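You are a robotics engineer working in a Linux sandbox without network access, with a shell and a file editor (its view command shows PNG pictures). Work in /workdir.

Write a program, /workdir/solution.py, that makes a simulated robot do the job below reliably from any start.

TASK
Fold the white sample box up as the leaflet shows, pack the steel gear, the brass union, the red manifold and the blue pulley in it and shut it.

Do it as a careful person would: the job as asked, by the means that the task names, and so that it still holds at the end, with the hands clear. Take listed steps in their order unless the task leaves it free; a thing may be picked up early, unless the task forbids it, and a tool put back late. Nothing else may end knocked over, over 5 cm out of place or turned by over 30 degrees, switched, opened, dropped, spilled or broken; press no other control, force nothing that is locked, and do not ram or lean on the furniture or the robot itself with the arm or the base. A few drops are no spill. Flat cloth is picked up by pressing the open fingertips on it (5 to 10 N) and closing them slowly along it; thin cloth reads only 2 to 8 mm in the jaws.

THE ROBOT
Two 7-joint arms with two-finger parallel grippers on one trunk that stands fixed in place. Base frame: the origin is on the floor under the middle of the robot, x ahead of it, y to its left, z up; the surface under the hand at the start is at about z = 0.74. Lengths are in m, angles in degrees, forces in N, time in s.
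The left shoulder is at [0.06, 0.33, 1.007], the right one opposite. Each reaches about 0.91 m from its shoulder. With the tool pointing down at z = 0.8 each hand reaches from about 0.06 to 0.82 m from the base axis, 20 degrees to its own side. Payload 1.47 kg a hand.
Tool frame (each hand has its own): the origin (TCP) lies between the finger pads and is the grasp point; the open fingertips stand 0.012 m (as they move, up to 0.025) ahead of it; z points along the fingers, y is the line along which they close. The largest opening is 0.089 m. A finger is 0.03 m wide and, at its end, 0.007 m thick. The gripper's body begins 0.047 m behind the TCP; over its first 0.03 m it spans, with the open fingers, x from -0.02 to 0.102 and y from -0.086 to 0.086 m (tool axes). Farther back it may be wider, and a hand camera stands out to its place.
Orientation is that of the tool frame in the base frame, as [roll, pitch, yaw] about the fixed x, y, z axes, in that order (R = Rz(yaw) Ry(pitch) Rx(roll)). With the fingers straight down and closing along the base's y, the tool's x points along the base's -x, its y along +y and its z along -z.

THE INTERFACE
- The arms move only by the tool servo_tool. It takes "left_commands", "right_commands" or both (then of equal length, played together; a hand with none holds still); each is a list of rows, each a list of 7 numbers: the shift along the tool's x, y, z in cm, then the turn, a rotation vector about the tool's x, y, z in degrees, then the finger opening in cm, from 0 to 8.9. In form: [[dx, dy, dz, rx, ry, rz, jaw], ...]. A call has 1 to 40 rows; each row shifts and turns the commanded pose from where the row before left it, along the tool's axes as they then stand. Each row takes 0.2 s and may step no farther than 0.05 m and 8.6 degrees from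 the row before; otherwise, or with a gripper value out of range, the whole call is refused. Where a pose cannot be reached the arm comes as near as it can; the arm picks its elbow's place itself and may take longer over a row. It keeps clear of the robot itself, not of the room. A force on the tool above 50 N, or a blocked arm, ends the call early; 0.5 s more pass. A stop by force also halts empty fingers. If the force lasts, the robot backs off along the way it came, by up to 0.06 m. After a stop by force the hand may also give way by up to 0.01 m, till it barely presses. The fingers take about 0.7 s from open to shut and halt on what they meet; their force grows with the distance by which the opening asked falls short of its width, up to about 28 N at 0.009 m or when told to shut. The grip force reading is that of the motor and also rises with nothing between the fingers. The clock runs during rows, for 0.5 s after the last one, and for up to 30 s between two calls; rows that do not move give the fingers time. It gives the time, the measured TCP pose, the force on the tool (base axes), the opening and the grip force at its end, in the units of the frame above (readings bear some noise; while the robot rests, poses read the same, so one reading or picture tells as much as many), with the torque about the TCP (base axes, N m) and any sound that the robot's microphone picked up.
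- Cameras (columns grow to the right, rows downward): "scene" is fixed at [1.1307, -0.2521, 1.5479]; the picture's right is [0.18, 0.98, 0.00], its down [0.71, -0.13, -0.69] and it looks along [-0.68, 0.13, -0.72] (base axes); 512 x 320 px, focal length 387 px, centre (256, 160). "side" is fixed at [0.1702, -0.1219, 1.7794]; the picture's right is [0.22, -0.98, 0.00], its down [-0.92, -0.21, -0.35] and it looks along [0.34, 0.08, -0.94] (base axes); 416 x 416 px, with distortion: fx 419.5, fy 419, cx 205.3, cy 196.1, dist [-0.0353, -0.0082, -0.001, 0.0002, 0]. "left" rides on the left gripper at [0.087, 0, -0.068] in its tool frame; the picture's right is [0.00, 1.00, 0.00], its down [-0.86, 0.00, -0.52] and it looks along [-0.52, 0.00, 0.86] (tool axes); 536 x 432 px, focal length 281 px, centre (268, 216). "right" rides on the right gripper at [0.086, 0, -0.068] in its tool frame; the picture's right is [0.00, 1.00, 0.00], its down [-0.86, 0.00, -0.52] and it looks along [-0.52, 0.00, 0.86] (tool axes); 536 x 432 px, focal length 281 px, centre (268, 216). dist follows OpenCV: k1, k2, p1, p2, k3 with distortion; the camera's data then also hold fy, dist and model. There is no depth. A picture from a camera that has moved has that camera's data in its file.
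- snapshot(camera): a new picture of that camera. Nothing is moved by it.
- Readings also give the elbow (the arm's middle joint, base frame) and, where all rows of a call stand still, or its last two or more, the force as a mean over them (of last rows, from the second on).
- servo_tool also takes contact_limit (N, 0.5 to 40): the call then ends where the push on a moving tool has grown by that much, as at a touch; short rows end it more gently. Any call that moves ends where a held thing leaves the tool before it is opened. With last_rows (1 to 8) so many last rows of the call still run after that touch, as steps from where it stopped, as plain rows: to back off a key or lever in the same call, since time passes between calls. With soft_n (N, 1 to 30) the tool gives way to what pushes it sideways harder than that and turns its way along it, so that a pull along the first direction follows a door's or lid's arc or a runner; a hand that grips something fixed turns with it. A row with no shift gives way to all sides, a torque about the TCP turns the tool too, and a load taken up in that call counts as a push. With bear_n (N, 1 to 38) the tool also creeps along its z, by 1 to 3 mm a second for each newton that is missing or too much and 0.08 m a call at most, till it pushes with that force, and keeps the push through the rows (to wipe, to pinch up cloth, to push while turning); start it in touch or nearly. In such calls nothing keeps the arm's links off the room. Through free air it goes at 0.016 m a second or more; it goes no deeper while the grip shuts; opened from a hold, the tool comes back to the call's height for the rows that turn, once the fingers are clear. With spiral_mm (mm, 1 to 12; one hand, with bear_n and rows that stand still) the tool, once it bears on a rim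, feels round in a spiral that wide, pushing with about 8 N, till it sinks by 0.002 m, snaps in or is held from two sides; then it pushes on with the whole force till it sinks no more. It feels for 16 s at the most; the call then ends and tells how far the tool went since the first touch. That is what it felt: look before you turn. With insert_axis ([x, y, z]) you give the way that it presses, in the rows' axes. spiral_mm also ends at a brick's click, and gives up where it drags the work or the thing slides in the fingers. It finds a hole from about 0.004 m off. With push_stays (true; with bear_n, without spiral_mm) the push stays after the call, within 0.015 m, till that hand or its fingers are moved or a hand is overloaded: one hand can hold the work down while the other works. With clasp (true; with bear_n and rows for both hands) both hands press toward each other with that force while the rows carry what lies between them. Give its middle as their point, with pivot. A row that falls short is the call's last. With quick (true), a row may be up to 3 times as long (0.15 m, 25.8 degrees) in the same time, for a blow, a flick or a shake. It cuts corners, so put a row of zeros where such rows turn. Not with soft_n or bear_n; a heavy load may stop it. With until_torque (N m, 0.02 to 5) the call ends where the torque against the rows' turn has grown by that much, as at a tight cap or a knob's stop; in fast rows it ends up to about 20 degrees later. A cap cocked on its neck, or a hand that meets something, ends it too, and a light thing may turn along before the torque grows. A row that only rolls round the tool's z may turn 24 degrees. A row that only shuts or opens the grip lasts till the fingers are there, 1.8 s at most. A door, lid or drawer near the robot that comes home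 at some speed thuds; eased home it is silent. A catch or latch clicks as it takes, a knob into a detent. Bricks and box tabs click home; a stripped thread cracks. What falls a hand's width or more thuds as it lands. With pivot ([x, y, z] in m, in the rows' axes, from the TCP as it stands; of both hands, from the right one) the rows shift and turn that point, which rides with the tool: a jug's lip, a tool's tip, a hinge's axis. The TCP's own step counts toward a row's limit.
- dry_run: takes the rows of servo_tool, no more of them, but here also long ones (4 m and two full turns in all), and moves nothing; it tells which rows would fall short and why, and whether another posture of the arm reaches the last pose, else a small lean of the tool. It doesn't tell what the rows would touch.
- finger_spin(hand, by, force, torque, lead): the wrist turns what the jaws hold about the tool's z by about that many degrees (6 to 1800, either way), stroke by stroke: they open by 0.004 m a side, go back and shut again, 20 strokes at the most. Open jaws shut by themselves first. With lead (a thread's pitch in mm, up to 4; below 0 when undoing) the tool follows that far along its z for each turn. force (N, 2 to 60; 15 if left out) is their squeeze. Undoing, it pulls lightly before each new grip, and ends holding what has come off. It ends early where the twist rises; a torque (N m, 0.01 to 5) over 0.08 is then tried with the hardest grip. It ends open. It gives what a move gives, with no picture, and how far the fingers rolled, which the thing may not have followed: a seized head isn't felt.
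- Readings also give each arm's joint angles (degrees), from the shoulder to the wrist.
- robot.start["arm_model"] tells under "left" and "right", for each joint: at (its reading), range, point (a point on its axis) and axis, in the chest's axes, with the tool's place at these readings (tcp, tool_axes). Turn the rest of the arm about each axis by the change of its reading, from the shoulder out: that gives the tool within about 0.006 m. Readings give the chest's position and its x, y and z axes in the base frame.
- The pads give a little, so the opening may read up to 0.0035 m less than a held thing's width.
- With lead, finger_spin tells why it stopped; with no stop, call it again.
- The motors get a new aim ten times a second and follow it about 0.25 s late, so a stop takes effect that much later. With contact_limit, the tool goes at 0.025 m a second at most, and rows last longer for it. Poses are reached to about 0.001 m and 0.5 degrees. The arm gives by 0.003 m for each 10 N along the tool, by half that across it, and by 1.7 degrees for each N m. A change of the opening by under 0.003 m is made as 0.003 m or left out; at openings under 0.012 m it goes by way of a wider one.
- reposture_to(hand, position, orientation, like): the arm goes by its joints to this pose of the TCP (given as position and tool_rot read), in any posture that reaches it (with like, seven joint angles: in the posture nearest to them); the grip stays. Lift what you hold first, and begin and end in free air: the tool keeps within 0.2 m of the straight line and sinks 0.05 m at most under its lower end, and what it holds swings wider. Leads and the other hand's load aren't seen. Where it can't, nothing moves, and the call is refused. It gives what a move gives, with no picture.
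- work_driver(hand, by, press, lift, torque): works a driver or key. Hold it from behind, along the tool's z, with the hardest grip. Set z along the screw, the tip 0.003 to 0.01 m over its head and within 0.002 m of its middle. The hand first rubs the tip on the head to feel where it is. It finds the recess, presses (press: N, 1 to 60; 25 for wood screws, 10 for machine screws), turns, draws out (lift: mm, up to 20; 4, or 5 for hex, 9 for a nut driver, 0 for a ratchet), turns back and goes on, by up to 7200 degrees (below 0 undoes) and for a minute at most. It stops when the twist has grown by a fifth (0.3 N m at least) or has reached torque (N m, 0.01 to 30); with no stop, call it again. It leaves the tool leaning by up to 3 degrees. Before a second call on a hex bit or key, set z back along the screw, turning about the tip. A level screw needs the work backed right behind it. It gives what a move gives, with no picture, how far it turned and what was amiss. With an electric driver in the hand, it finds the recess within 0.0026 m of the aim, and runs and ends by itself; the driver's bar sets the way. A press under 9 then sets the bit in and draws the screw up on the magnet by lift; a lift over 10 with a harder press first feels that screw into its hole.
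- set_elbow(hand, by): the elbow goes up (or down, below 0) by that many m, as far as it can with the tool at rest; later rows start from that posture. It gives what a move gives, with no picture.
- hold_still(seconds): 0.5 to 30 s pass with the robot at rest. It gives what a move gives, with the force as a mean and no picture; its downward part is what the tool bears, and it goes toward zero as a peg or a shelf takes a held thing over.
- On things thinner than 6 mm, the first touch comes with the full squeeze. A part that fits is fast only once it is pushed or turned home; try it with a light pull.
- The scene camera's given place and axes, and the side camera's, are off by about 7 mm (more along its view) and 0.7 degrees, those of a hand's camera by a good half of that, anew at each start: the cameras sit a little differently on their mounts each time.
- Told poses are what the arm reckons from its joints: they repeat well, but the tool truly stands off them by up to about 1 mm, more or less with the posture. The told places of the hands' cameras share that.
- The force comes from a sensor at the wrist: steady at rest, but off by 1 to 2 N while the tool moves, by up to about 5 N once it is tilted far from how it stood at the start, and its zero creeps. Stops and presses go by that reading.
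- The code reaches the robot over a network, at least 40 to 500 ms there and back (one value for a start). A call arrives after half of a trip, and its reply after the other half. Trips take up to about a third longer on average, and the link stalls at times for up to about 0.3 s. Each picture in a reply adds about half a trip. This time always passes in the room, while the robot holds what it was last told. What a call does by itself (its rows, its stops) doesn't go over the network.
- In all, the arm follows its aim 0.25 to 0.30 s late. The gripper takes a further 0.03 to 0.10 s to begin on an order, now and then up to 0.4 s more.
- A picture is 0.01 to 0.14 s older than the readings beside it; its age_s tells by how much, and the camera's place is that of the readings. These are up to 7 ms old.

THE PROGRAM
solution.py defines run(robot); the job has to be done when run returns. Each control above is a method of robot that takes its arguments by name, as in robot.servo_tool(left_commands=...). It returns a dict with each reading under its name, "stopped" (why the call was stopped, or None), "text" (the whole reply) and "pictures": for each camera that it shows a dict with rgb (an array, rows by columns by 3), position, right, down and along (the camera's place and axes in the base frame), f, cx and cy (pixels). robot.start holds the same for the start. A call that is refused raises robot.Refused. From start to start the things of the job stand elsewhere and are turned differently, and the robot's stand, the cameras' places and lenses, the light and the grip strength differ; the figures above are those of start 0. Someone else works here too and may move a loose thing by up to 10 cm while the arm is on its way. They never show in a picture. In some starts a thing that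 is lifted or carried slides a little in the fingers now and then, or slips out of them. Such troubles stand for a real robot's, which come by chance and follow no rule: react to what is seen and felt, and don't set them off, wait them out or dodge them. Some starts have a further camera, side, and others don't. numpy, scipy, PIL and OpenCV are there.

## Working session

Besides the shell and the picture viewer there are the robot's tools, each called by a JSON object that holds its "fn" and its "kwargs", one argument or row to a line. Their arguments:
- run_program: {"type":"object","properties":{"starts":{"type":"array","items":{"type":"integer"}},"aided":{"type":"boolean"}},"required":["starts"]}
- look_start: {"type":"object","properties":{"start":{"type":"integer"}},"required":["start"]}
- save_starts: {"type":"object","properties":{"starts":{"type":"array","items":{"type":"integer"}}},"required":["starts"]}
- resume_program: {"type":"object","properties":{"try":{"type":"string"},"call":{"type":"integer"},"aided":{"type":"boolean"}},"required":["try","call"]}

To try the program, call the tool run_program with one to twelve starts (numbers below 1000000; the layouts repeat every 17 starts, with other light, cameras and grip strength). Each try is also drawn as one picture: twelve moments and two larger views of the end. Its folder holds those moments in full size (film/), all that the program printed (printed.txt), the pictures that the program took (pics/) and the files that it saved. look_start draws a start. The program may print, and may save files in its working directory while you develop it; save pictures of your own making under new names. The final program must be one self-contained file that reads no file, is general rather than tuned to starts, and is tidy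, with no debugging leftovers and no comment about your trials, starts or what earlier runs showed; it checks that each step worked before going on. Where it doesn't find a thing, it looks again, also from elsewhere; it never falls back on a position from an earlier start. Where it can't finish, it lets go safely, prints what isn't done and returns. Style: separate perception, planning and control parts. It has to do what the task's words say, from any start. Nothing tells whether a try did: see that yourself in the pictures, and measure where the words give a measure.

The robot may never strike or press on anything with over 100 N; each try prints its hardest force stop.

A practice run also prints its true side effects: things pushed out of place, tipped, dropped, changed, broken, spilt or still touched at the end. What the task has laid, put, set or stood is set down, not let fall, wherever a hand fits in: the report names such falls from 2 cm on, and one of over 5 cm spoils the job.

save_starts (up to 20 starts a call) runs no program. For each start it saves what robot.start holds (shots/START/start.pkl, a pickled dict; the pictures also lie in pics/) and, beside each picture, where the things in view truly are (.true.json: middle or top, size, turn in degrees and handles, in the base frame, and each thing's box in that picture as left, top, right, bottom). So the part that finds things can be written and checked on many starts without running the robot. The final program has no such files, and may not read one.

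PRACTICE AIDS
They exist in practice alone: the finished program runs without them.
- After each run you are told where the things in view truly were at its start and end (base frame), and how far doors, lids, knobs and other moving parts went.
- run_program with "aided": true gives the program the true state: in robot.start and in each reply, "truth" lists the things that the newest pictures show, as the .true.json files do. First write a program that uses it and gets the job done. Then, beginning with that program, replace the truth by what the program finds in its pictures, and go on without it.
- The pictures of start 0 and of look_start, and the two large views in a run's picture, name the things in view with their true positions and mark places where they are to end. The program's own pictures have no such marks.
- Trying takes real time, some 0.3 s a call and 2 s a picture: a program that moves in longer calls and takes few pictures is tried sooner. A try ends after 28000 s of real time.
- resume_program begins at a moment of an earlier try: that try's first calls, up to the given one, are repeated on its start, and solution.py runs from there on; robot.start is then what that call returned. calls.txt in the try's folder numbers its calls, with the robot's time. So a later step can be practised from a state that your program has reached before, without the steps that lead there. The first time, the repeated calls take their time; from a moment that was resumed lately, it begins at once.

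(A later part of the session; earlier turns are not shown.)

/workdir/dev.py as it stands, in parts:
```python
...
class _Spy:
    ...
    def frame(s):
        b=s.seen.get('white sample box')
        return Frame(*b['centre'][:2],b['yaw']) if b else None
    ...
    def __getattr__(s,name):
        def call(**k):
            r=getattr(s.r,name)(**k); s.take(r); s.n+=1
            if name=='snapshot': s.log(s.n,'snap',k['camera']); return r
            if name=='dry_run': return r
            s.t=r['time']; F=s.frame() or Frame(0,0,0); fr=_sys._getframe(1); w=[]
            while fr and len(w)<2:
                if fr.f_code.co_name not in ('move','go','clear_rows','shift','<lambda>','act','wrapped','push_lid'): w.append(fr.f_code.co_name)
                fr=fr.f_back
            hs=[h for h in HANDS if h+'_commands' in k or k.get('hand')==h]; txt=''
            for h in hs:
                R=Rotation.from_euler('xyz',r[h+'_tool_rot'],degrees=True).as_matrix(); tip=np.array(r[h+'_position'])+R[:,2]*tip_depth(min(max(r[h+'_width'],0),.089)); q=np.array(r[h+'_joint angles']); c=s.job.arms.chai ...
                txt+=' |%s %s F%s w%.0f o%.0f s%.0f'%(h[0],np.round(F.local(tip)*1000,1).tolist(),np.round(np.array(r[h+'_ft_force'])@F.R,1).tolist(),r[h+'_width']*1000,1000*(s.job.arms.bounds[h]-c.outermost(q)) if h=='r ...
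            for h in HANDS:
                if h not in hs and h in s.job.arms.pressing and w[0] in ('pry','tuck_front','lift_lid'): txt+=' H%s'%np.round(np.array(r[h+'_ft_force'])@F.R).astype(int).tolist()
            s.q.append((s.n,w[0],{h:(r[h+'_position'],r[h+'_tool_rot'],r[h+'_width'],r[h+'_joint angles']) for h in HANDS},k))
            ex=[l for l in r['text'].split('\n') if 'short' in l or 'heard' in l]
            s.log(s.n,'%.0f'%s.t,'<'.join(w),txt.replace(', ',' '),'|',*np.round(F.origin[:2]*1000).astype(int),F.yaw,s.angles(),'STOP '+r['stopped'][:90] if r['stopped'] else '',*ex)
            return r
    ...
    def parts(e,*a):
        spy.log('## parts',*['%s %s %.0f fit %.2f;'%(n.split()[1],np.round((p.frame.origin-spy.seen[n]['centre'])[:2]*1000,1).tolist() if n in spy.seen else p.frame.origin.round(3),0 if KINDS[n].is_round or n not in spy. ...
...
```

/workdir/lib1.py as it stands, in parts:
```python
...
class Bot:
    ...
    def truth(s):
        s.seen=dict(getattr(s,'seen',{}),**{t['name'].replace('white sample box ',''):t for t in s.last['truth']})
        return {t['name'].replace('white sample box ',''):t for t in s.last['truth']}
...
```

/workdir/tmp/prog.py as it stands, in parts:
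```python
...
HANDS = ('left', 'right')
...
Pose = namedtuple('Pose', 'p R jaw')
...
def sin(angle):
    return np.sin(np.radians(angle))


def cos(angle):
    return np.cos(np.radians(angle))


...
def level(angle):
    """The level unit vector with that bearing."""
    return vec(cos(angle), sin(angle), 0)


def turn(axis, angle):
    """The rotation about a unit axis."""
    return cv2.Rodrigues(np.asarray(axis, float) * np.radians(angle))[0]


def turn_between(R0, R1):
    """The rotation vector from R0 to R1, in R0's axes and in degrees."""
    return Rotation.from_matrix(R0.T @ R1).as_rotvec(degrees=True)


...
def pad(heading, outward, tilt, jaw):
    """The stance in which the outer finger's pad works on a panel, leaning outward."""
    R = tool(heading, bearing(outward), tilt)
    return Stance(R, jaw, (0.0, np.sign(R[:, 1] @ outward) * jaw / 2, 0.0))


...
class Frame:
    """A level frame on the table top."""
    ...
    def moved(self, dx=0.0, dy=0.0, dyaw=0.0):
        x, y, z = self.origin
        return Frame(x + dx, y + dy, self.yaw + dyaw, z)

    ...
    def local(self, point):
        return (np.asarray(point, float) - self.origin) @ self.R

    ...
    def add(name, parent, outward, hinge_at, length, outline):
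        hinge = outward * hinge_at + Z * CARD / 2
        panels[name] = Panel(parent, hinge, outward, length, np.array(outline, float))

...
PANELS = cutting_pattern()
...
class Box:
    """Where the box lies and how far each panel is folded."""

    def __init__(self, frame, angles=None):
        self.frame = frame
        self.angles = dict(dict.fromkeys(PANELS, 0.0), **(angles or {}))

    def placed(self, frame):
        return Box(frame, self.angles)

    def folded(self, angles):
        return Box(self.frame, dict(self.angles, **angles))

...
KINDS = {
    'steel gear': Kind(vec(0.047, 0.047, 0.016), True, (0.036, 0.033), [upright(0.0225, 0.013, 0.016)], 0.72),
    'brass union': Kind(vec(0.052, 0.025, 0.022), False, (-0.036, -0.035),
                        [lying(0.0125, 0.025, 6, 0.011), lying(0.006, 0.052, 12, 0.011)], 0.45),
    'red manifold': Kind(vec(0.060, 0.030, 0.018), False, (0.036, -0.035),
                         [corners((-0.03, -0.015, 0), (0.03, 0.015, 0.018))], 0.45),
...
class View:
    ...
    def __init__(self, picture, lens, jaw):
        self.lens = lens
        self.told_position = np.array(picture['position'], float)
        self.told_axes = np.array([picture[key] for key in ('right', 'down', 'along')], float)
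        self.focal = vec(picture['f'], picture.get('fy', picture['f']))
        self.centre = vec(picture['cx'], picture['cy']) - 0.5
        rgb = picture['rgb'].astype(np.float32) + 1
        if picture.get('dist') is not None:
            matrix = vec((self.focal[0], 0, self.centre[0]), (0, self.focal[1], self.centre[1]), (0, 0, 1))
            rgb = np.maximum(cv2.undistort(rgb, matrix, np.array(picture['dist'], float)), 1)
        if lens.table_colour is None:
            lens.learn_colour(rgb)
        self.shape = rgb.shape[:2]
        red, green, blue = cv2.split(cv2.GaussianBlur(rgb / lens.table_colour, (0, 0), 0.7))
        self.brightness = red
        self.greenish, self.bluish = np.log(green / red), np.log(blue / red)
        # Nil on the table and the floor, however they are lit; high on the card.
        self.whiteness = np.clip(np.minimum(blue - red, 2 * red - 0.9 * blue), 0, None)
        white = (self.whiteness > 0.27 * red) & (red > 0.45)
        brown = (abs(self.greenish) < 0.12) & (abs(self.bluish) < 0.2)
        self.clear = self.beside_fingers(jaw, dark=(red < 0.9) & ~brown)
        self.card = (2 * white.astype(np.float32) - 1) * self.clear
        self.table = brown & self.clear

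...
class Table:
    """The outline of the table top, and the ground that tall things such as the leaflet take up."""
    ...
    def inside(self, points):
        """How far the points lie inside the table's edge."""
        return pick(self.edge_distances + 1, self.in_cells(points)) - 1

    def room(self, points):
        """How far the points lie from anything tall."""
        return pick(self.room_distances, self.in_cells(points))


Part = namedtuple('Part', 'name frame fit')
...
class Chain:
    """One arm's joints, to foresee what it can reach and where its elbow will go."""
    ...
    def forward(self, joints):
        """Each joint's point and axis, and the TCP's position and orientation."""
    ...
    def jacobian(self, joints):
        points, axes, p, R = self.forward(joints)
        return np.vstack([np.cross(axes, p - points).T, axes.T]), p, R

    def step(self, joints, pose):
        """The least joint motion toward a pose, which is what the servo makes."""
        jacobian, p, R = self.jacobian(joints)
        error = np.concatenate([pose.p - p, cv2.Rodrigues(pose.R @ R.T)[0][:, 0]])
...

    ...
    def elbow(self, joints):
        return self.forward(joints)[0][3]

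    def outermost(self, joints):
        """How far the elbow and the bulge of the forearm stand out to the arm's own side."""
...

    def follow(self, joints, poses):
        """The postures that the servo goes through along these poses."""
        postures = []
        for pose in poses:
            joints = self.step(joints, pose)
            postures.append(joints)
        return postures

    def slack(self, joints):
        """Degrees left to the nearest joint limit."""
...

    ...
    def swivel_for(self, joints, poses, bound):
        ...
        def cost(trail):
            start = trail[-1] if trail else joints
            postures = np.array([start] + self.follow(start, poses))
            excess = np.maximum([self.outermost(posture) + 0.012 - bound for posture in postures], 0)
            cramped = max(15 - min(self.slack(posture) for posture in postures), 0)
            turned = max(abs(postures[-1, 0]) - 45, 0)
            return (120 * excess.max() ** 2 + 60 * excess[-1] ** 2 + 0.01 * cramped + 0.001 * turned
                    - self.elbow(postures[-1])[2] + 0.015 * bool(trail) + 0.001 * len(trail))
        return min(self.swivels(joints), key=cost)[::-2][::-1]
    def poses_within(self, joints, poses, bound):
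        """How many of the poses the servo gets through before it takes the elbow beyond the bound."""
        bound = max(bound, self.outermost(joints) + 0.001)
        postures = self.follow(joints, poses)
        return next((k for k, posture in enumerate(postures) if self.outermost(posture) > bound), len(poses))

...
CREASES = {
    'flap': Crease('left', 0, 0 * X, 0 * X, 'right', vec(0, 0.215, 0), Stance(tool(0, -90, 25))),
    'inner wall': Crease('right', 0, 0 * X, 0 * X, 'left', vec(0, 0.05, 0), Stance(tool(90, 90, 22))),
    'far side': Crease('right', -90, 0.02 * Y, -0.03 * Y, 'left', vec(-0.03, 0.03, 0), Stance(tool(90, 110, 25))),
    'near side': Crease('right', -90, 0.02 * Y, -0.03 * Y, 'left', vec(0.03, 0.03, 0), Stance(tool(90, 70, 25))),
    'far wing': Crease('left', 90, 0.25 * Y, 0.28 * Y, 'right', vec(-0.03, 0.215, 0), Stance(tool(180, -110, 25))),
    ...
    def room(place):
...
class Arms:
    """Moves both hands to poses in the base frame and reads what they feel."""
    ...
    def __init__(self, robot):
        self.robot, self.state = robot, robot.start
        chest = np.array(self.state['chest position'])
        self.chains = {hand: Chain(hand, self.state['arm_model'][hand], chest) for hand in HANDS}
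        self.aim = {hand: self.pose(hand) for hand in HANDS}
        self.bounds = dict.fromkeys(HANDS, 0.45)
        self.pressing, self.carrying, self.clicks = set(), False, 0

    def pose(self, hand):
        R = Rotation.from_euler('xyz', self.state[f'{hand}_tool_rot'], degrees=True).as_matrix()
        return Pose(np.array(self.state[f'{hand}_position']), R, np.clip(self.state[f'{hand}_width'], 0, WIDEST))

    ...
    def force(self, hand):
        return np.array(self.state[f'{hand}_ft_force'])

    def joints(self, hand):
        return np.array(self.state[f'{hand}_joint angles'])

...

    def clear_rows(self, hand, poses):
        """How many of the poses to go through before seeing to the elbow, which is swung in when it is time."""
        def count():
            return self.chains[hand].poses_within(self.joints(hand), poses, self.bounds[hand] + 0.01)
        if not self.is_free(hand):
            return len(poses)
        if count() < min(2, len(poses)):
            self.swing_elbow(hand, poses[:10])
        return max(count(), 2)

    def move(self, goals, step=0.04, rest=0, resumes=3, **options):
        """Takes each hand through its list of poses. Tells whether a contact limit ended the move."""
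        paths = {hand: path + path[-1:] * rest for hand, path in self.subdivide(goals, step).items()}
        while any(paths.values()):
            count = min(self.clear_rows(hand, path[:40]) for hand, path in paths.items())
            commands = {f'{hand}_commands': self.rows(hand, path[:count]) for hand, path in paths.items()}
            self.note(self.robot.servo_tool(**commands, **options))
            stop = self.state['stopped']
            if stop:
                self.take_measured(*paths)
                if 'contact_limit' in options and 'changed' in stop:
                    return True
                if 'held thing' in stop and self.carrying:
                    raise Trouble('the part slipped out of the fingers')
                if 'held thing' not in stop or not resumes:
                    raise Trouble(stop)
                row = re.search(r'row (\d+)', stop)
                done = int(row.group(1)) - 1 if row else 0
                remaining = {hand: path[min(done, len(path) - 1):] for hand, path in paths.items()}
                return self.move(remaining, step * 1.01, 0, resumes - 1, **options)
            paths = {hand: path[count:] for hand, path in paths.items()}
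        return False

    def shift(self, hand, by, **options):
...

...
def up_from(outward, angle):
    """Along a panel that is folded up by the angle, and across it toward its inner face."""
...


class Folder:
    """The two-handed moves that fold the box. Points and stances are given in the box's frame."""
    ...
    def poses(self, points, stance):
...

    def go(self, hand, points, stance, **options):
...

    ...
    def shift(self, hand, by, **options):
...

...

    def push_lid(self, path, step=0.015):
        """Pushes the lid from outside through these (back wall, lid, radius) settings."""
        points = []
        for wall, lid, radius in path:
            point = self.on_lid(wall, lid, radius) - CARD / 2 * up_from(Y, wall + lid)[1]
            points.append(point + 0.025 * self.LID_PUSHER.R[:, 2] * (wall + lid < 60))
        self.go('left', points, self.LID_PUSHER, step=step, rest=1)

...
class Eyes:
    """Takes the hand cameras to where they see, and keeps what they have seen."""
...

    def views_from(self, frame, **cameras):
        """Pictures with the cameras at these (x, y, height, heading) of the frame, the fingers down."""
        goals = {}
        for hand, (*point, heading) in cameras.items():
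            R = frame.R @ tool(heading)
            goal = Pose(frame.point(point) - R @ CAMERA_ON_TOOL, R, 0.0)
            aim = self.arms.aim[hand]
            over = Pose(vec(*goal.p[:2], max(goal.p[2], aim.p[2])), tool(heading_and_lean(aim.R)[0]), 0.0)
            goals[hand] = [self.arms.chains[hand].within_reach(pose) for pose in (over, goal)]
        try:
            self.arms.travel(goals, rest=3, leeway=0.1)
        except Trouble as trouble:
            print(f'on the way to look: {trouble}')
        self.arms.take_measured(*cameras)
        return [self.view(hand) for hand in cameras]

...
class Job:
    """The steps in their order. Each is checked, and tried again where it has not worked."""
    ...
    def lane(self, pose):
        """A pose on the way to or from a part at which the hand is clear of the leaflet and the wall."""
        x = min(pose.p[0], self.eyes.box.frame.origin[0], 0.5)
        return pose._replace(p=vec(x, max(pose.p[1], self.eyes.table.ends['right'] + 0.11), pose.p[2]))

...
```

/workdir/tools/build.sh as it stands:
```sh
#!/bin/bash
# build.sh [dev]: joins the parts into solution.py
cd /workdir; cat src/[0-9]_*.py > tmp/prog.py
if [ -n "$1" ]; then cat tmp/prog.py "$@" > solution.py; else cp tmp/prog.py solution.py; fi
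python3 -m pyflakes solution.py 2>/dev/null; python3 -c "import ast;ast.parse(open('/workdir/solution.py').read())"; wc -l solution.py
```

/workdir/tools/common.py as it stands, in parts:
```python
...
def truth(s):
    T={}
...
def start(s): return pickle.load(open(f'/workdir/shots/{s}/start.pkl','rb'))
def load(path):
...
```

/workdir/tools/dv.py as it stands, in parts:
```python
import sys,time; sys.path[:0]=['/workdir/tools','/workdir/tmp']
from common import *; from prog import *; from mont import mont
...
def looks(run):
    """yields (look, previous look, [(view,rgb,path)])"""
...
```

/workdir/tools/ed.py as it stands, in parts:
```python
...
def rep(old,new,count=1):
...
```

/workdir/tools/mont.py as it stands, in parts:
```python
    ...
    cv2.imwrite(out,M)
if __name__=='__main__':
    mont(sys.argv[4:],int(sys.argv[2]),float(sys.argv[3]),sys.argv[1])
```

```bash
cd /workdir; cat > tools/mktables.py <<'EOF'
from dv import *
out={}
for r in sorted(glob.glob('/workdir/runs/04[67]*')):
    run=r.split('/')[-1]; s=int(run.split('start')[1])
    if s%17 in out: continue
    L,_,vs=next(looks(run)); t=Table([v for v,_,_ in vs],L['box']); T=truth(s); T.update(L['truth'])
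    out[s%17]=dict(start=s,table=t.__dict__,frame=L['frame'],parts={n:(*T[n]['centre'][:2],T[n]['yaw']) for n in KINDS})
    print(s%17,t.ends,out[s%17]['parts'].values())
pickle.dump(out,open('/workdir/tmp/tables.pkl','wb'))
EOF
tools/py tools/mktables.py | cut -c1-220
cat > tools/ksim.py <<'EOF'
"""Kinematic run of the whole job with a perturbed servo: elbow margins, joint slack."""
import sys,pickle,importlib,numpy as np,time
sys.path[:0]=['/workdir/tmp']
P=importlib.import_module(sys.argv[1]); globals().update({k:v for k,v in P.__dict__.items() if not k.startswith('__')})
TABLES=pickle.load(open('/workdir/tmp/tables.pkl','rb'))
def real_out(c,j):
    points,axes,_,_=c.forward(j); elbow,wrist=c.side*points[[3,4],1]
    return max(elbow,(elbow+wrist)/2)+0.09*abs(axes[3,1])+0.05
class Fake:
    class Refused(Exception): pass
    def __init__(s,st,rng,bound):
        s.start=st; s.c={h:Chain(h,st['arm_model'][h],np.array(st['chest position'])) for h in HANDS}
        s.q={h:np.array(st[h+'_joint angles'],float) for h in HANDS}; s.w={h:0.089 for h in HANDS}
        s.aim={h:s.c[h].forward(s.q[h])[2:] for h in HANDS}; s.W=np.ones(7); s.W[0]=rng.uniform(.75,1.25); s.W[1]=rng.uniform(.8,1.3)
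        s.bound=bound; s.worst=(9,''); s.slack=(99,''); s.miss=(0,''); s.swings=0; s.calls=0; s.job=None; s.low=(9,''); s.trace=[]; s.start=dict(st,**s.reply())
    def where(s):
        f=sys._getframe(2); w=[]
        while f:
            if f.f_code.co_name not in ('move','go','clear_rows','shift','<lambda>','act','push_lid','servo_tool','repeat','<genexpr>','travel'): w.append(f.f_code.co_name)
            f=f.f_back
        return '%d '%s.calls+'<'.join(w[:3])
    def reply(s,stop=None):
        r=dict(stopped=stop)
        for h in HANDS:
            _,_,p,R=s.c[h].forward(s.q[h]); r.update({h+'_position':p,h+'_tool_rot':Rotation.from_matrix(R).as_euler('xyz',degrees=True),h+'_width':s.w[h],h+'_ft_force':np.zeros(3),h+'_joint angles':s.q[h].copy()})
        return r
    def solve(s,h,P,RR):
        c=s.c[h]; J,p,R=c.jacobian(s.q[h]); e=np.concatenate([P-p,cv2.Rodrigues(RR@R.T)[0][:,0]]); W=s.W.copy()
        for _ in range(2):
            q=s.q[h]+np.degrees(W*(J.T@np.linalg.solve((J*W)@J.T+1e-4*np.eye(6),e))); bad=(q<c.limits[:,0])|(q>c.limits[:,1])
            if not bad.any(): break
            W[bad]=0
        s.q[h]=np.clip(q,*c.limits.T)
    def check(s,h):
        c=s.c[h]; q=s.q[h]
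        if h=='right' and s.calls>4:
            o=s.bound-real_out(c,q)
            if o<s.worst[0]: s.worst=(o,s.where())
        k=c.slack(q)
        if k<s.slack[0] and s.calls>4: s.slack=(k,h[0]+'%d '%(np.argmin(np.minimum(q-c.limits[:,0],c.limits[:,1]-q))+1)+s.where())
        z=c.elbow(q)[2]
        if z<s.low[0]: s.low=(z,h[0]+' '+s.where())
    def servo_tool(s,**k):
        s.calls+=1; stop=None
        for h in HANDS:
            rows=k.get(h+'_commands') or []
            for r in rows:
                p,R=s.aim[h]; d=R@np.array(r[:3])/100; sw=np.array(r[3:6])
                for t in (1/3,2/3,1): s.solve(h,p+t*d,R@turn(sw,t))
                s.aim[h]=(p+d,R@turn(sw,1)); s.check(h); s.w[h]=max(r[6]/100,s.least(h))
            if rows:
                for _ in range(3): s.solve(h,*s.aim[h])
                m=np.linalg.norm(s.c[h].forward(s.q[h])[2]-s.aim[h][0])
                if m>s.miss[0] and 'views_from' not in s.where(): s.miss=(m,s.where())
                if m>0.002: s.aim[h]=s.c[h].forward(s.q[h])[2:]; s.job.arms.aim[h]=Pose(*s.aim[h],s.job.arms.aim[h].jaw)
                s.trace.append((s.where(),h,len(rows),np.round(s.q[h]),round(1000*(s.bound-real_out(s.c[h],s.q[h])))))
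        return s.reply()
    def least(s,h): return 0.003 if h=='left' or not s.job.holding else 0.03
    def reposture_to(s,hand,position,orientation,like):
        s.calls+=1; s.swings+=1; s.q[hand]=np.array(like); s.aim[hand]=(np.array(position),Rotation.from_euler('xyz',orientation,degrees=True).as_matrix())
        for _ in range(4): s.solve(hand,*s.aim[hand])
        s.check(hand); s.trace.append((s.where(),hand,0,np.round(s.q[hand]),round(1000*(s.bound-real_out(s.c[hand],s.q[hand]))))); return s.reply()
    def hold_still(s,seconds): return s.reply()
Eyes.view=lambda s,h:None
def survey(s):
    g=Frame(0.52,0,0)
    s.views_from(g,left=(0,0.44,0.39,90),right=(0,-0.1,0.39,90)); s.views_from(g,right=(0,0.08,0.39,90)); s.views_from(g,right=(0,-0.24,0.39,-90)); s.views_from(g,left=(0,0.14,0.39,-90))
    s.table=Table.__new__(Table); s.table.__dict__.update(s.L['table']); s.box=Box(Frame(*s.L['frame']))
    s.arms.bounds={h:abs(e)+0.005 for h,e in s.table.ends.items()}; s.parts={n:Part(n,Frame(*v),0.9) for n,v in s.L['parts'].items()}; s.robot.worst=(9,'')
Eyes.survey=survey
def note_parts(s,views):
    if s.to_move and s.to_move[0]==s.current:
        n=s.to_move.pop()
        for _ in range(99):
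            f=s.parts[n].frame.moved(*(level(s.rng.uniform(0,360))*s.rng.uniform(.03,.1))[:2],s.rng.uniform(-30,30))
            if s.table.inside(f.origin)>0.04 and s.table.room(f.origin)>0.04 and s.box.frame.local(f.origin)[1]<-0.15 and all(np.linalg.norm(p.frame.origin-f.origin)>0.06 for m,p in s.parts.items() if m!=n):
                s.parts[n]=Part(n,f,0.9); break
    s.truth=dict(s.parts); return set(KINDS)
Eyes.note_parts=note_parts
def look_at_box(s,expected=None,unsure=(),across=0.0):
    b=s.box.folded(expected or {}); s.views_from(b.frame,left=(across,0.41,0.31,90),right=(across,-0.23,0.31,-90)); s.box=b
    for n,p in getattr(s,'truth',{}).items(): s.parts.setdefault(n,p)
Eyes.look_at_box=look_at_box; Eyes.box_is_still_there=lambda s:True; Eyes.part_is_still_there=lambda s,n:True
def touch(s,hand,depth,limit=3): s.shift(hand,-Z*(depth-0.007)); return True
Arms.touch=touch; Arms.bear=lambda s,f,rounds=2:None
def hold_down(s,h,d,f): s.touch(h,d); s.pressing.add(h)
Arms.hold_down=hold_down
def pry(s,name,hinge,length,attempt):
    c,o=CREASES[name],PANELS[name].outward; st=pad(c.heading,o,8,0.05); h=hinge+c.pry_at
    s.go(c.folder,[h+o*(length+.009)+Z*.008],st); s.go(c.folder,[h+length*up_from(o,a)[0] for a in (0,18,46,58)]+[h+length*.6*o+Z*.065],st,step=0.01)
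Folder.pry=pry
od=Folder.drag
def drag(s,goal): od(s,goal); s.arms.robot.job.eyes.box=s.box.placed(goal)
Folder.drag=drag
oo=Folder.overfold
op=Job.pick_up
def pick_up(s,*a): s.holding=True; op(s,*a)
Job.pick_up=pick_up
orl=Job.release
def release(s): orl(s); s.holding=False
Job.release=release
ogo=Job.go_over
def go_over(s,n): s.eyes.current=n; return ogo(s,n)
Job.go_over=go_over
def one(a):
    lay,seed=a; L=TABLES[lay]; rng=np.random.default_rng(seed*17+lay); st=pickle.load(open('/workdir/shots/%d/start.pkl'%L['start'],'rb'))
    r=Fake(st,rng,abs(L['table']['ends']['right'])+0.005); j=r.job=Job(r); j.holding=False; j.eyes.L=L; j.eyes.rng=rng; j.eyes.current=None; j.eyes.to_move=[list(KINDS)[rng.integers(4)]] if seed else []; j.arms.clicks=2
    said=[]; P.print=lambda *a:said.append(a[0][:60]); t=time.time(); j.run()
    if len(sys.argv)>4: return '\n'.join(map(str,r.trace))
    return '%2d/%d o %4.0f %-42s s %2.0f %-36s miss %2.0f low %.2f swings %3d %.0fs %s'%(lay,seed,1000*r.worst[0],r.worst[1][:42],r.slack[0],r.slack[1][:36],1000*r.miss[0],r.low[0],r.swings,time.time()-t,' | '.join(x for x in said if 'is folded' not in x))
if __name__=='__main__':
    from multiprocessing import Pool
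    lays=eval(sys.argv[2]); seeds=eval(sys.argv[3])
    with Pool(2) as p:
        for x in p.imap(one,[(l,s) for l in lays for s in seeds]): print(x,flush=True)
EOF
cp tmp/prog.py tmp/prog_old.py; time OMP_NUM_THREADS=1 OPENBLAS_NUM_THREADS=1 tools/py tools/ksim.py prog_old '[8,10]' 'range(3)'
```

```text
14 {'right': np.float32(-0.464), 'left': np.float32(0.7560001)} dict_values([(0.381, -0.194, -68.0), (0.498, -0.322, -174.0), (0.493, -0.144, 37.0), (0.579, -0.279, -67.0)])
1 {'right': np.float32(-0.568), 'left': np.float32(0.66)} dict_values([(0.395, -0.298, 150.0), (0.646, -0.25, 138.0), (0.302, -0.17, -170.0), (0.498, -0.231, -21.0)])
3 {'right': np.float32(-0.468), 'left': np.float32(0.75200003)} dict_values([(0.799, -0.221, -155.0), (0.7, -0.169, -33.0), (0.622, -0.206, 117.0), (0.463, -0.246, -156.0)])
4 {'right': np.float32(-0.524), 'left': np.float32(0.7200001)} dict_values([(0.405, -0.238, -130.0), (0.708, -0.285, -56.0), (0.592, -0.387, -7.0), (0.387, -0.321, 1.0)])
5 {'right': np.float32(-0.46), 'left': np.float32(0.7640001)} dict_values([(0.712, -0.144, 33.0), (0.513, -0.237, 50.0), (0.594, -0.3, 147.0), (0.405, -0.247, 106.0)])
6 {'right': np.float32(-0.464), 'left': np.float32(0.76000005)} dict_values([(0.618, -0.234, -103.0), (0.588, -0.387, -127.0), (0.528, -0.29, 93.0), (0.669, -0.316, -5.0)])
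7 {'right': np.float32(-0.52), 'left': np.float32(0.708)} dict_values([(0.734, -0.262, -72.0), (0.637, -0.296, -88.0), (0.609, -0.378, 74.0), (0.507, -0.343, -134.0)])
10 {'right': np.float32(-0.468), 'left': np.float32(0.7560001)} dict_values([(0.734, -0.241, -74.0), (0.619, -0.251, 117.0), (0.48, -0.192, -81.0), (0.464, -0.348, -131.0)])
11 {'right': np.float32(-0.468), 'left': np.float32(0.7640001)} dict_values([(0.481, -0.219, -174.0), (0.295, -0.245, 102.0), (0.617, -0.21, -114.0), (0.507, -0.312, 7.0)])
15 {'right': np.float32(-0.464), 'left': np.float32(0.76000005)} dict_values([(0.689, -0.192, 12.0), (0.354, -0.178, -15.0), (0.351, -0.246, 176.0), (0.609, -0.244, -163.0)])
0 {'right': np.float32(-0.568), 'left': np.float32(0.66)} dict_values([(0.616, -0.354, -10.0), (0.467, -0.336, -12.0), (0.684, -0.426, 4.0), (0.608, -0.245, -15.0)])
2 {'right': np.float32(-0.516), 'left': np.float32(0.70400006)} dict_values([(0.832, -0.216, 59.0), (0.507, -0.219, -157.0), (0.563, -0.315, -76.0), (0.715, -0.303, -44.0)])
8 {'right': np.float32(-0.472), 'left': np.float32(0.7640001)} dict_values([(0.403, -0.376, -107.0), (0.388, -0.163, -96.0), (0.565, -0.138, 96.0), (0.338, -0.272, -23.0)])
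9 {'right': np.float32(-0.564), 'left': np.float32(0.66)} dict_values([(0.3, -0.278, -75.0), (0.532, -0.279, 138.0), (0.376, -0.305, -67.0), (0.361, -0.423, -14.0)])
12 {'right': np.float32(-0.464), 'left': np.float32(0.7560001)} dict_values([(0.63, -0.246, 160.0), (0.723, -0.12, -92.0), (0.516, -0.173, 79.0), (0.713, -0.215, 161.0)])
13 {'right': np.float32(-0.468), 'left': np.float32(0.75200003)} dict_values([(0.532, -0.147, 149.0), (0.486, -0.221, -26.0), (0.803, -0.149, 103.0), (0.527, -0.361, -170.0)])
16 {'right': np.float32(-0.56), 'left': np.float32(0.66)} dict_values([(0.552, -0.305, 66.0), (0.623, -0.24, -169.0), (0.437, -0.488, -50.0), (0.406, -0.281, -96.0)])
 8/0 o  -41 205 grip<pick_up<pick_up                   s  3 l4 169 overfold<crease<crease        miss  0 low 1.10 swings  30 13s 
 8/1 o    1 208 grip<pick_up<pick_up                   s  4 l4 169 overfold<crease<crease        miss  0 low 1.10 swings  21 13s 
 8/2 o  -37 212 grip<pick_up<pick_up                   s  3 l4 171 overfold<crease<crease        miss  0 low 1.10 swings  32 13s 
10/0 o   -8 214 go_over<go_over<carry                  s  6 l4 164 overfold<crease<crease        miss  0 low 1.10 swings  26 13s 
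10/1 o   -9 214 go_over<go_over<carry                  s  6 l4 166 overfold<crease<crease        miss  0 low 1.11 swings  25 12s 
10/2 o   -8 207 go_over<go_over<carry                  s  6 l4 157 overfold<crease<crease        miss  2 low 1.10 swings  21 12s 
real	0m38.306s
user	1m15.442s
sys	0m0.080s
```

```bash
cd /workdir; cat > tmp/e11.py <<'EOF'
from ed import *
rep('''    def follow(self, joints, poses):
        """The postures that the servo goes through along these poses."""
        postures = []
        for pose in poses:
            joints = self.step(joints, pose)
            postures.append(joints)
        return postures
''','''    def at_worst(self, joints):
        """How far out the arm may get: an upper arm that is upright and twisted square can swing out at once."""
        steadiness = np.hypot(cos(joints[2]), sin(joints[1]) * sin(joints[2]))
        return self.outermost(joints) + 0.3 * max(0.48 - steadiness, 0)

    def follow(self, joints, poses):
        """The postures that the servo goes through along these poses."""
        postures, last = [], Pose(*self.forward(joints)[2:], 0.0)
        for pose in poses:
            half_way = Pose((last.p + pose.p) / 2, last.R @ turn(turn_between(last.R, pose.R), 0.5), 0.0)
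            joints, last = self.step(self.step(joints, half_way), pose), pose
            postures.append(joints)
        return postures
''')
rep("[self.outermost(posture) + 0.012 - bound for","[self.at_worst(posture) + 0.012 - bound for")
rep("enumerate(postures) if self.outermost(posture) > bound)","enumerate(postures) if self.at_worst(posture) > bound)")
EOF
tools/py tmp/e11.py; tools/build.sh dev.py >/dev/null; export OMP_NUM_THREADS=1 OPENBLAS_NUM_THREADS=1; time tools/py tools/ksim.py prog '[3,5,6,8,10,11,12,13,14,15]' 'range(3)'
```

```text
 3/0 o    3 48 set_down<carry<make_room                s  3 r7 6 reposture_to<swing_elbow<views_ miss  0 low 1.09 swings  19 17s 
 3/1 o    3 48 set_down<carry<make_room                s  3 r7 6 reposture_to<swing_elbow<views_ miss  0 low 1.09 swings  19 18s 
 3/2 o    3 47 set_down<carry<make_room                s  3 r7 6 reposture_to<swing_elbow<views_ miss  0 low 1.09 swings  19 18s 
 5/0 o   -2 199 go_over<go_over<carry                  s  7 l4 152 overfold<crease<crease        miss  0 low 1.11 swings  16 16s 
 5/1 o   -7 211 reposture_to<swing_elbow<go_over       s  7 l4 153 overfold<crease<crease        miss  0 low 1.11 swings  18 17s 
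 5/2 o   -4 199 go_over<go_over<carry                  s  6 l4 152 overfold<crease<crease        miss  0 low 1.11 swings  17 17s 
 6/0 o   -3 19 lower_at<set_down<carry                 s 12 r7 60 overfold<crease<crease         miss  0 low 1.11 swings  30 17s 
 6/1 o   -3 19 lower_at<set_down<carry                 s 12 r7 6 views_from<survey<make_room     miss  0 low 1.11 swings  32 17s 
 6/2 o   -2 19 lower_at<set_down<carry                 s 12 r7 6 views_from<survey<make_room     miss  0 low 1.11 swings  31 16s 
 8/0 o   -9 203 go_over<go_over<carry                  s  3 l4 174 overfold<crease<crease        miss  0 low 1.10 swings  31 16s 
 8/1 o   -9 207 go_over<go_over<carry                  s  5 l4 176 overfold<crease<crease        miss  0 low 1.10 swings  29 17s 
 8/2 o  -10 205 pick_up<pick_up<carry                  s  3 l4 175 overfold<crease<crease        miss  0 low 1.10 swings  33 17s 
10/0 o   -8 209 go_over<go_over<carry                  s  6 l4 159 overfold<crease<crease        miss  0 low 1.10 swings  14 17s 
10/1 o   -9 219 go_over<go_over<carry                  s  6 l4 161 overfold<crease<crease        miss  0 low 1.11 swings  16 17s 
10/2 o   -9 219 go_over<go_over<carry                  s  6 l4 160 overfold<crease<crease        miss  0 low 1.10 swings  16 17s 
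11/0 o    0 107 hover<folder_over<lock_front           s  5 l4 158 overfold<crease<crease        miss  0 low 1.08 swings  26 16s 
11/1 o    4 214 go_over<go_over<carry                  s  6 l4 155 overfold<crease<crease        miss  0 low 1.09 swings  21 16s 
11/2 o    3 215 go_over<go_over<carry                  s  7 l4 155 overfold<crease<crease        miss  0 low 1.10 swings  21 16s 
12/0 o    1 116 hover<folder_over<lock_front           s  6 l4 168 overfold<crease<crease        miss  0 low 1.10 swings  21 17s 
12/1 o    2 121 hover<folder_over<lock_front           s  6 l4 173 overfold<crease<crease        miss  0 low 1.10 swings  26 17s 
12/2 o    0 223 go_over<go_over<carry                  s  6 l4 174 overfold<crease<crease        miss  0 low 1.10 swings  28 17s 
13/0 o  -14 227 go_over<go_over<carry                  s  7 l4 159 overfold<crease<crease        miss  0 low 1.08 swings  19 17s 
13/1 o  -13 232 go_over<go_over<carry                  s  6 l4 159 overfold<crease<crease        miss  0 low 1.08 swings  21 17s 
13/2 o  -13 228 go_over<go_over<carry                  s  7 l4 159 overfold<crease<crease        miss  0 low 1.08 swings  15 17s 
14/0 o   -1 201 go_over<go_over<carry                  s  4 r7 5 reposture_to<swing_elbow<views_ miss  0 low 1.10 swings  22 16s 
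14/1 o   -0 203 go_over<go_over<carry                  s  4 r7 5 reposture_to<swing_elbow<views_ miss  0 low 1.10 swings  18 16s 
14/2 o   -2 203 go_over<go_over<carry                  s  4 r7 5 reposture_to<swing_elbow<views_ miss  0 low 1.09 swings  18 16s 
15/0 o    2 28 reposture_to<swing_elbow<hover          s  6 l4 174 overfold<crease<crease        miss  0 low 1.13 swings  29 15s 
15/1 o   -6 212 go_over<go_over<carry                  s  8 l4 170 overfold<crease<crease        miss  0 low 1.11 swings  30 16s 
15/2 o   -0 29 reposture_to<swing_elbow<hover          s  8 l4 170 overfold<crease<crease        miss  0 low 1.13 swings  27 16s 
real	4m10.587s
user	8m16.325s
sys	0m0.105s
```

```bash
cd /workdir; export OMP_NUM_THREADS=1 OPENBLAS_NUM_THREADS=1; tools/py tools/ksim.py prog '[13]' '[0]' t | grep "'right'" | awk -F"'" '{split($2,a," "); if (a[1]>=208 && a[1]<=240) print}' | cut -c1-170; echo; tools/py tools/ksim.py prog '[8]' '[0]' t | grep "'right'" | awk -F"'" '{split($2,a," "); if (a[1]>=195 && a[1]<=222) print}' | cut -c1-170
```

```text
('208 pick_up<pick_up<carry', 'right', 5, array([15., 63., -3., 53.,  3., 49., -0.]), 78)
('209 pick_up<pick_up<carry', 'right', 1, array([15., 66., -3., 52.,  3., 47., -0.]), 78)
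('210 grip<pick_up<pick_up', 'right', 1, array([15., 66., -3., 52.,  3., 47., -0.]), 78)
('211 pick_up<pick_up<carry', 'right', 2, array([15., 63., -3., 53.,  3., 50., -0.]), 77)
('212 lower_at<set_down<carry', 'right', 37, array([ 18.,  30.,  -6., 111.,   7.,  24.,  -5.]), 59)
('213 touch<lower_at<set_down', 'right', 1, array([ 17.,  34.,  -5., 111.,   7.,  21.,  -6.]), 63)
('214 grip<release<release', 'right', 1, array([ 17.,  34.,  -5., 111.,   7.,  21.,  -6.]), 63)
('215 set_down<carry<pack_part', 'right', 3, array([ 19.,  24.,  -7., 110.,   5.,  31.,  -4.]), 53)
('216 go_over<go_over<carry', 'right', 30, array([17., 32., -5., 92.,  4., 56., 87.]), 59)
('217 pick_up<pick_up<carry', 'right', 5, array([17., 37., -5., 94.,  4., 49., 87.]), 64)
('218 pick_up<pick_up<carry', 'right', 1, array([17., 40., -5., 94.,  4., 46., 87.]), 66)
('219 grip<pick_up<pick_up', 'right', 1, array([17., 40., -5., 94.,  4., 46., 87.]), 66)
('220 pick_up<pick_up<carry', 'right', 2, array([17., 37., -5., 94.,  4., 50., 87.]), 63)
('221 lower_at<set_down<carry', 'right', 36, array([ 31.,  27.,   9., 103.,  -5.,  50.,  42.]), 122)
('222 touch<lower_at<set_down', 'right', 2, array([ 31.,  33.,   8., 105.,  -7.,  42.,  43.]), 136)
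('223 grip<release<release', 'right', 1, array([ 31.,  33.,   8., 105.,  -7.,  42.,  43.]), 136)
('224 set_down<carry<pack_part', 'right', 3, array([ 31.,  25.,   9., 102.,  -5.,  53.,  42.]), 118)
('225 swing_elbow<go_over<go_over', 'right', 0, array([ 50.,  25., -12., 102.,   7.,  53.,  34.]), 146)
('226 go_over<go_over<carry', 'right', 12, array([ 31.,  -2., -30., 140.,  -2.,  42.,   2.]), -2)
('227 go_over<go_over<carry', 'right', 2, array([ 28.,   4., -32., 133.,   3.,  43.,  -6.]), -4)
('228 go_over<go_over<carry', 'right', 4, array([ 27.,  10., -31., 127.,   8.,  45.,  -9.]), 4)
('229 pick_up<pick_up<carry', 'right', 5, array([ 25.,  18., -29., 128.,  14.,  37., -14.]), 14)
('230 pick_up<pick_up<carry', 'right', 1, array([ 23.,  22., -26., 129.,  18.,  33., -17.]), 19)
('231 grip<pick_up<pick_up', 'right', 1, array([ 23.,  22., -26., 129.,  18.,  33., -17.]), 19)
('232 pick_up<pick_up<carry', 'right', 2, array([ 25.,  17., -29., 128.,  14.,  37., -14.]), 14)
('233 lower_at<set_down<carry', 'right', 36, array([ 60.,  26., -13., 105.,   7.,  50.,  44.]), 181)
('234 touch<lower_at<set_down', 'right', 2, array([ 59.,  33., -11., 106.,   9.,  42.,  43.]), 204)
('235 grip<release<release', 'right', 1, array([ 59.,  33., -11., 106.,   9.,  42.,  43.]), 204)
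('236 set_down<carry<pack_part', 'right', 3, array([ 60.,  25., -13., 104.,   7.,  52.,  44.]), 174)
('237 views_from<look_at_box<check', 'right', 23, array([ 52.,   0., -21., 114.,   0.,  66., 121.]), 45)
('238 views_from<look_into_box<check', 'right', 7, array([ 56.,  12., -17., 100.,   4.,  68., 128.]), 107)
('239 hover<folder_over<shut', 'right', 8, array([ 44.,  -1., -26., 135.,  20.,  43.,  94.]), 20)

('195 touch<hold_down<hold', 'right', 1, array([ 18.,  32.,  29., 123.,  -3.,  13.,  49.]), 116)
('201 let_go<lift_lid<lift_lid', 'right', 7, array([ 11.,  18.,  37., 122.,   4.,  27.,  46.]), 92)
('202 views_from<look_at_box<check', 'right', 21, array([ -3.,  -8.,  39., 121.,   6.,  65., 128.]), 57)
('203 go_over<go_over<carry', 'right', 16, array([ -8., -13.,   1., 152.,   0.,  42.,   7.]), -9)
('204 swing_elbow<pick_up<pick_up', 'right', 0, array([-30., -14.,  22., 151.,   8.,  42.,   1.]), 9)
('205 swing_elbow<pick_up<pick_up', 'right', 0, array([-50., -18.,  43., 151.,  18.,  43.,  -6.]), 32)
('206 pick_up<pick_up<carry', 'right', 5, array([-55.,  -5.,  48., 154.,   8.,  30.,   2.]), 2)
('207 swing_elbow<pick_up<pick_up', 'right', 0, array([-65.,  -7.,  59., 154.,  11.,  30.,  -1.]), 8)
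('208 swing_elbow<pick_up<pick_up', 'right', 0, array([-82., -14.,  78., 153.,  26.,  32., -11.]), 36)
('209 swing_elbow<pick_up<pick_up', 'right', 0, array([-89., -28.,  87., 151.,  46.,  40., -26.]), 86)
('210 pick_up<pick_up<carry', 'right', 1, array([-100.,  -25.,  100.,  151.,   48.,   34.,  -27.]), 78)
('211 grip<pick_up<pick_up', 'right', 1, array([-100.,  -25.,  100.,  151.,   48.,   34.,  -27.]), 78)
('212 pick_up<pick_up<carry', 'right', 2, array([-87., -27.,  84., 151.,  44.,  41., -25.]), 85)
('213 lower_at<set_down<carry', 'right', 36, array([-85., -53., 115.,  92.,  51.,  69.,  23.]), 303)
('214 touch<lower_at<set_down', 'right', 2, array([-87., -59., 120.,  94.,  57.,  63.,  21.]), 325)
('215 grip<release<release', 'right', 1, array([-87., -59., 120.,  94.,  57.,  63.,  21.]), 325)
('216 set_down<carry<pack_part', 'right', 3, array([-85., -52., 114.,  92.,  50.,  71.,  24.]), 297)
('217 swing_elbow<go_over<go_over', 'right', 0, array([-82., -59., 105.,  91.,  59.,  77.,  21.]), 320)
('218 go_over<go_over<carry', 'right', 18, array([-69., -20.,  83., 139.,  27.,  47., -89.]), 120)
('219 swing_elbow<pick_up<pick_up', 'right', 0, array([-64., -12.,  79., 140.,  17.,  44., -82.]), 82)
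('220 swing_elbow<pick_up<pick_up', 'right', 0, array([-45.,  -5.,  60., 140.,   6.,  43., -74.]), 42)
('221 swing_elbow<pick_up<pick_up', 'right', 0, array([-23.,  -3.,  38., 140.,   3.,  42., -71.]), 30)
('222 swing_elbow<pick_up<pick_up', 'right', 0, array([ -0.,  -3.,  15., 140.,   1.,  42., -70.]), 24)
```

```bash
cd /workdir; cat > tmp/e12.py <<'EOF'
from ed import *
rep("max(pose.p[1], self.eyes.table.ends['right'] + 0.11)","max(pose.p[1], self.eyes.table.ends['right'] + 0.15)")
rep('''            excess = np.maximum([self.at_worst(posture) + 0.012 - bound for posture in postures], 0)
''','''            reach = [(self.outermost(posture), self.at_worst(posture)) for posture in postures]
            excess = np.maximum(np.add(reach, 0.012 - bound), 0) ** 2 @ (4, 1)
''')
rep('''            return (120 * excess.max() ** 2 + 60 * excess[-1] ** 2 + 0.01 * cramped + 0.001 * turned
''','''            return (50 * excess.max() + 25 * excess[-1] + 0.01 * cramped + 0.001 * turned
''')
EOF
tools/py tmp/e12.py; tools/build.sh dev.py >/dev/null
python3 - <<'EOF'
s=open('/workdir/tools/ksim.py').read()
s=s.replace("j.eyes.to_move=[list(KINDS)[rng.integers(4)]] if seed else []","j.eyes.to_move=[min(KINDS,key=lambda n:L['parts'][n][1]) if seed%2 else list(KINDS)[rng.integers(4)]] if seed else []")
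open('/workdir/tools/ksim.py','w').write(s)
EOF
export OMP_NUM_THREADS=1 OPENBLAS_NUM_THREADS=1; time tools/py tools/ksim.py prog '[5,6,8,10,11,13,14,15]' '[0,1,3,5,7,9,11]' | cut -c1-190
```

```text
 5/0 o   -2 203 go_over<go_over<carry                  s  7 l4 156 overfold<crease<crease        miss  0 low 1.11 swings  20 17s 
 5/1 o   -2 201 go_over<go_over<carry                  s  7 l4 153 overfold<crease<crease        miss  0 low 1.10 swings  18 17s 
 5/3 o   -3 202 go_over<go_over<carry                  s  7 l4 154 overfold<crease<crease        miss  0 low 1.11 swings  18 17s 
 5/5 o   -3 201 go_over<go_over<carry                  s  6 l4 152 overfold<crease<crease        miss  0 low 1.10 swings  17 17s 
 5/7 o   -3 202 go_over<go_over<carry                  s  7 l4 154 overfold<crease<crease        miss  0 low 1.11 swings  18 19s 
 5/9 o   -2 203 go_over<go_over<carry                  s  6 l4 156 overfold<crease<crease        miss  0 low 1.11 swings  26 19s 
 5/11 o   -2 201 go_over<go_over<carry                  s  7 l4 154 overfold<crease<crease        miss  0 low 1.11 swings  18 19s 
 6/0 o   -5 30 set_down<carry<make_room                s  9 l7 6 views_from<survey<make_room     miss  0 low 1.11 swings  34 19s 
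 6/1 o   -2 27 lower_at<set_down<carry                 s 10 l7 6 views_from<survey<make_room     miss  0 low 1.11 swings  36 18s 
 6/3 o   -2 27 lower_at<set_down<carry                 s 10 l7 6 views_from<survey<make_room     miss  0 low 1.11 swings  41 18s 
 6/5 o   -7 32 set_down<carry<make_room                s 12 r7 68 overfold<crease<crease         miss  0 low 1.11 swings  37 18s 
 6/7 o   -1 27 lower_at<set_down<carry                 s  4 l7 6 views_from<survey<make_room     miss  0 low 1.11 swings  34 18s 
 6/9 o   -1 27 lower_at<set_down<carry                 s  4 l7 6 views_from<survey<make_room     miss  0 low 1.11 swings  36 17s 
 6/11 o   -5 31 set_down<carry<make_room                s  9 l7 6 views_from<survey<make_room     miss  0 low 1.11 swings  35 18s 
 8/0 o   -8 203 go_over<go_over<carry                  s  3 l4 174 overfold<crease<crease        miss  0 low 1.10 swings  32 17s 
 8/1 o    1 218 reposture_to<swing_elbow<go_over       s  5 l4 180 overfold<crease<crease        miss  0 low 1.10 swings  36 17s 
 8/3 o    1 209 go_over<go_over<carry                  s  3 l4 175 overfold<crease<crease        miss  0 low 1.10 swings  37 17s 
 8/5 o   10 244 go_over<go_over<carry                  s  2 l4 175 overfold<crease<crease        miss  0 low 1.10 swings  32 17s 
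 8/7 o   -3 214 go_over<go_over<carry                  s  4 l4 179 overfold<crease<crease        miss  0 low 1.10 swings  36 17s 
 8/9 o   -0 207 go_over<go_over<carry                  s  4 l4 172 overfold<crease<crease        miss  0 low 1.10 swings  31 17s 
 8/11 o  -10 205 go_over<go_over<carry                  s  3 l4 175 overfold<crease<crease        miss  0 low 1.11 swings  33 17s 
10/0 o    2 209 go_over<go_over<carry                  s  6 l4 160 overfold<crease<crease        miss  0 low 1.10 swings  21 16s 
10/1 o    3 211 go_over<go_over<carry                  s  6 l4 161 overfold<crease<crease        miss  0 low 1.10 swings  24 16s 
10/3 o   -9 220 go_over<go_over<carry                  s  7 l4 163 overfold<crease<crease        miss  0 low 1.11 swings  23 16s 
10/5 o   -9 218 go_over<go_over<carry                  s  6 l4 161 overfold<crease<crease        miss  0 low 1.11 swings  15 17s 
10/7 o   -9 220 go_over<go_over<carry                  s  7 l4 163 overfold<crease<crease        miss  0 low 1.11 swings  29 16s 
10/9 o    2 107 hover<folder_over<lock_front           s  7 l4 161 overfold<crease<crease        miss  0 low 1.10 swings  23 17s 
10/11 o   -8 222 go_over<go_over<carry                  s  6 l4 162 overfold<crease<crease        miss  0 low 1.10 swings  33 17s 
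11/0 o    3 219 go_over<go_over<carry                  s  5 l4 161 overfold<crease<crease        miss  0 low 1.09 swings  26 16s 
11/1 o    1 217 go_over<go_over<carry                  s  6 l4 155 overfold<crease<crease        miss  0 low 1.08 swings  23 16s 
11/3 o   -1 218 go_over<go_over<carry                  s  7 l4 155 overfold<crease<crease        miss  0 low 1.08 swings  26 16s 
11/5 o   -0 217 go_over<go_over<carry                  s  6 l4 154 overfold<crease<crease        miss  0 low 1.08 swings  23 16s 
11/7 o    2 215 go_over<go_over<carry                  s  6 l4 155 overfold<crease<crease        miss  0 low 1.09 swings  22 16s 
11/9 o   -1 193 go_over<go_over<carry                  s  6 l4 155 overfold<crease<crease        miss  0 low 1.09 swings  20 16s 
11/11 o    3 215 go_over<go_over<carry                  s  6 l4 154 overfold<crease<crease        miss  0 low 1.08 swings  22 17s 
13/0 o    3 108 hover<folder_over<lock_front           s  7 l4 161 overfold<crease<crease        miss  0 low 1.08 swings  27 17s 
13/1 o    9 85 part_hands<sweep_ears<fold_ears         s  6 l4 164 overfold<crease<crease        miss  0 low 1.08 swings  29 19s 
13/3 o    3 109 hover<folder_over<lock_front           s  6 l4 162 overfold<crease<crease        miss  0 low 1.08 swings  26 19s 
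13/5 o    3 109 hover<folder_over<lock_front           s  6 l4 162 overfold<crease<crease        miss  0 low 1.08 swings  24 20s 
13/7 o    9 86 part_hands<sweep_ears<fold_ears         s  7 l4 165 overfold<crease<crease        miss  0 low 1.08 swings  32 20s 
13/9 o   -4 229 go_over<go_over<carry                  s  6 l4 164 overfold<crease<crease        miss  0 low 1.08 swings  26 19s 
13/11 o    4 110 hover<folder_over<lock_front           s  7 l4 164 overfold<crease<crease        miss  0 low 1.08 swings  29 19s 
14/0 o    1 228 go_over<go_over<carry                  s  4 r7 5 reposture_to<swing_elbow<views_ miss  0 low 1.08 swings  32 18s 
14/1 o    3 232 go_over<go_over<carry                  s  4 r7 5 reposture_to<swing_elbow<views_ miss  0 low 1.08 swings  29 18s 
14/3 o   -1 211 go_over<go_over<carry                  s  4 r7 5 reposture_to<swing_elbow<views_ miss  0 low 1.09 swings  29 17s 
14/5 o   -1 206 grip<pick_up<pick_up                   s  4 r7 5 reposture_to<swing_elbow<views_ miss  0 low 1.09 swings  18 17s 
14/7 o    0 210 go_over<go_over<carry                  s  4 r7 5 reposture_to<swing_elbow<views_ miss  0 low 1.08 swings  27 17s 
14/9 o   -1 202 go_over<go_over<carry                  s  4 r7 5 reposture_to<swing_elbow<views_ miss  0 low 1.08 swings  28 17s 
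14/11 o    3 229 go_over<go_over<carry                  s  4 r7 5 reposture_to<swing_elbow<views_ miss  0 low 1.08 swings  30 17s 
15/0 o    2 162 views_from<look_at_box<check           s  8 l4 172 overfold<crease<crease        miss  0 low 1.12 swings  30 16s 
15/1 o    2 31 reposture_to<swing_elbow<hover          s  9 l4 172 overfold<crease<crease        miss  0 low 1.12 swings  30 17s 
15/3 o    1 117 hover<folder_over<lock_front           s  8 l4 174 overfold<crease<crease        miss  0 low 1.13 swings  32 17s 
15/5 o    4 223 go_over<go_over<carry                  s  9 l4 172 overfold<crease<crease        miss  0 low 1.13 swings  29 17s 
15/7 o    3 115 hover<folder_over<lock_front           s  8 l4 170 overfold<crease<crease        miss  0 low 1.13 swings  30 17s 
15/9 o    1 31 reposture_to<swing_elbow<hover          s  9 l4 172 overfold<crease<crease        miss  0 low 1.12 swings  32 18s 
15/11 o   -1 31 reposture_to<swing_elbow<hover          s  9 l4 172 overfold<crease<crease        miss  0 low 1.13 swings  30 18s 
real	8m7.571s
user	16m6.823s
sys	0m0.200s
```

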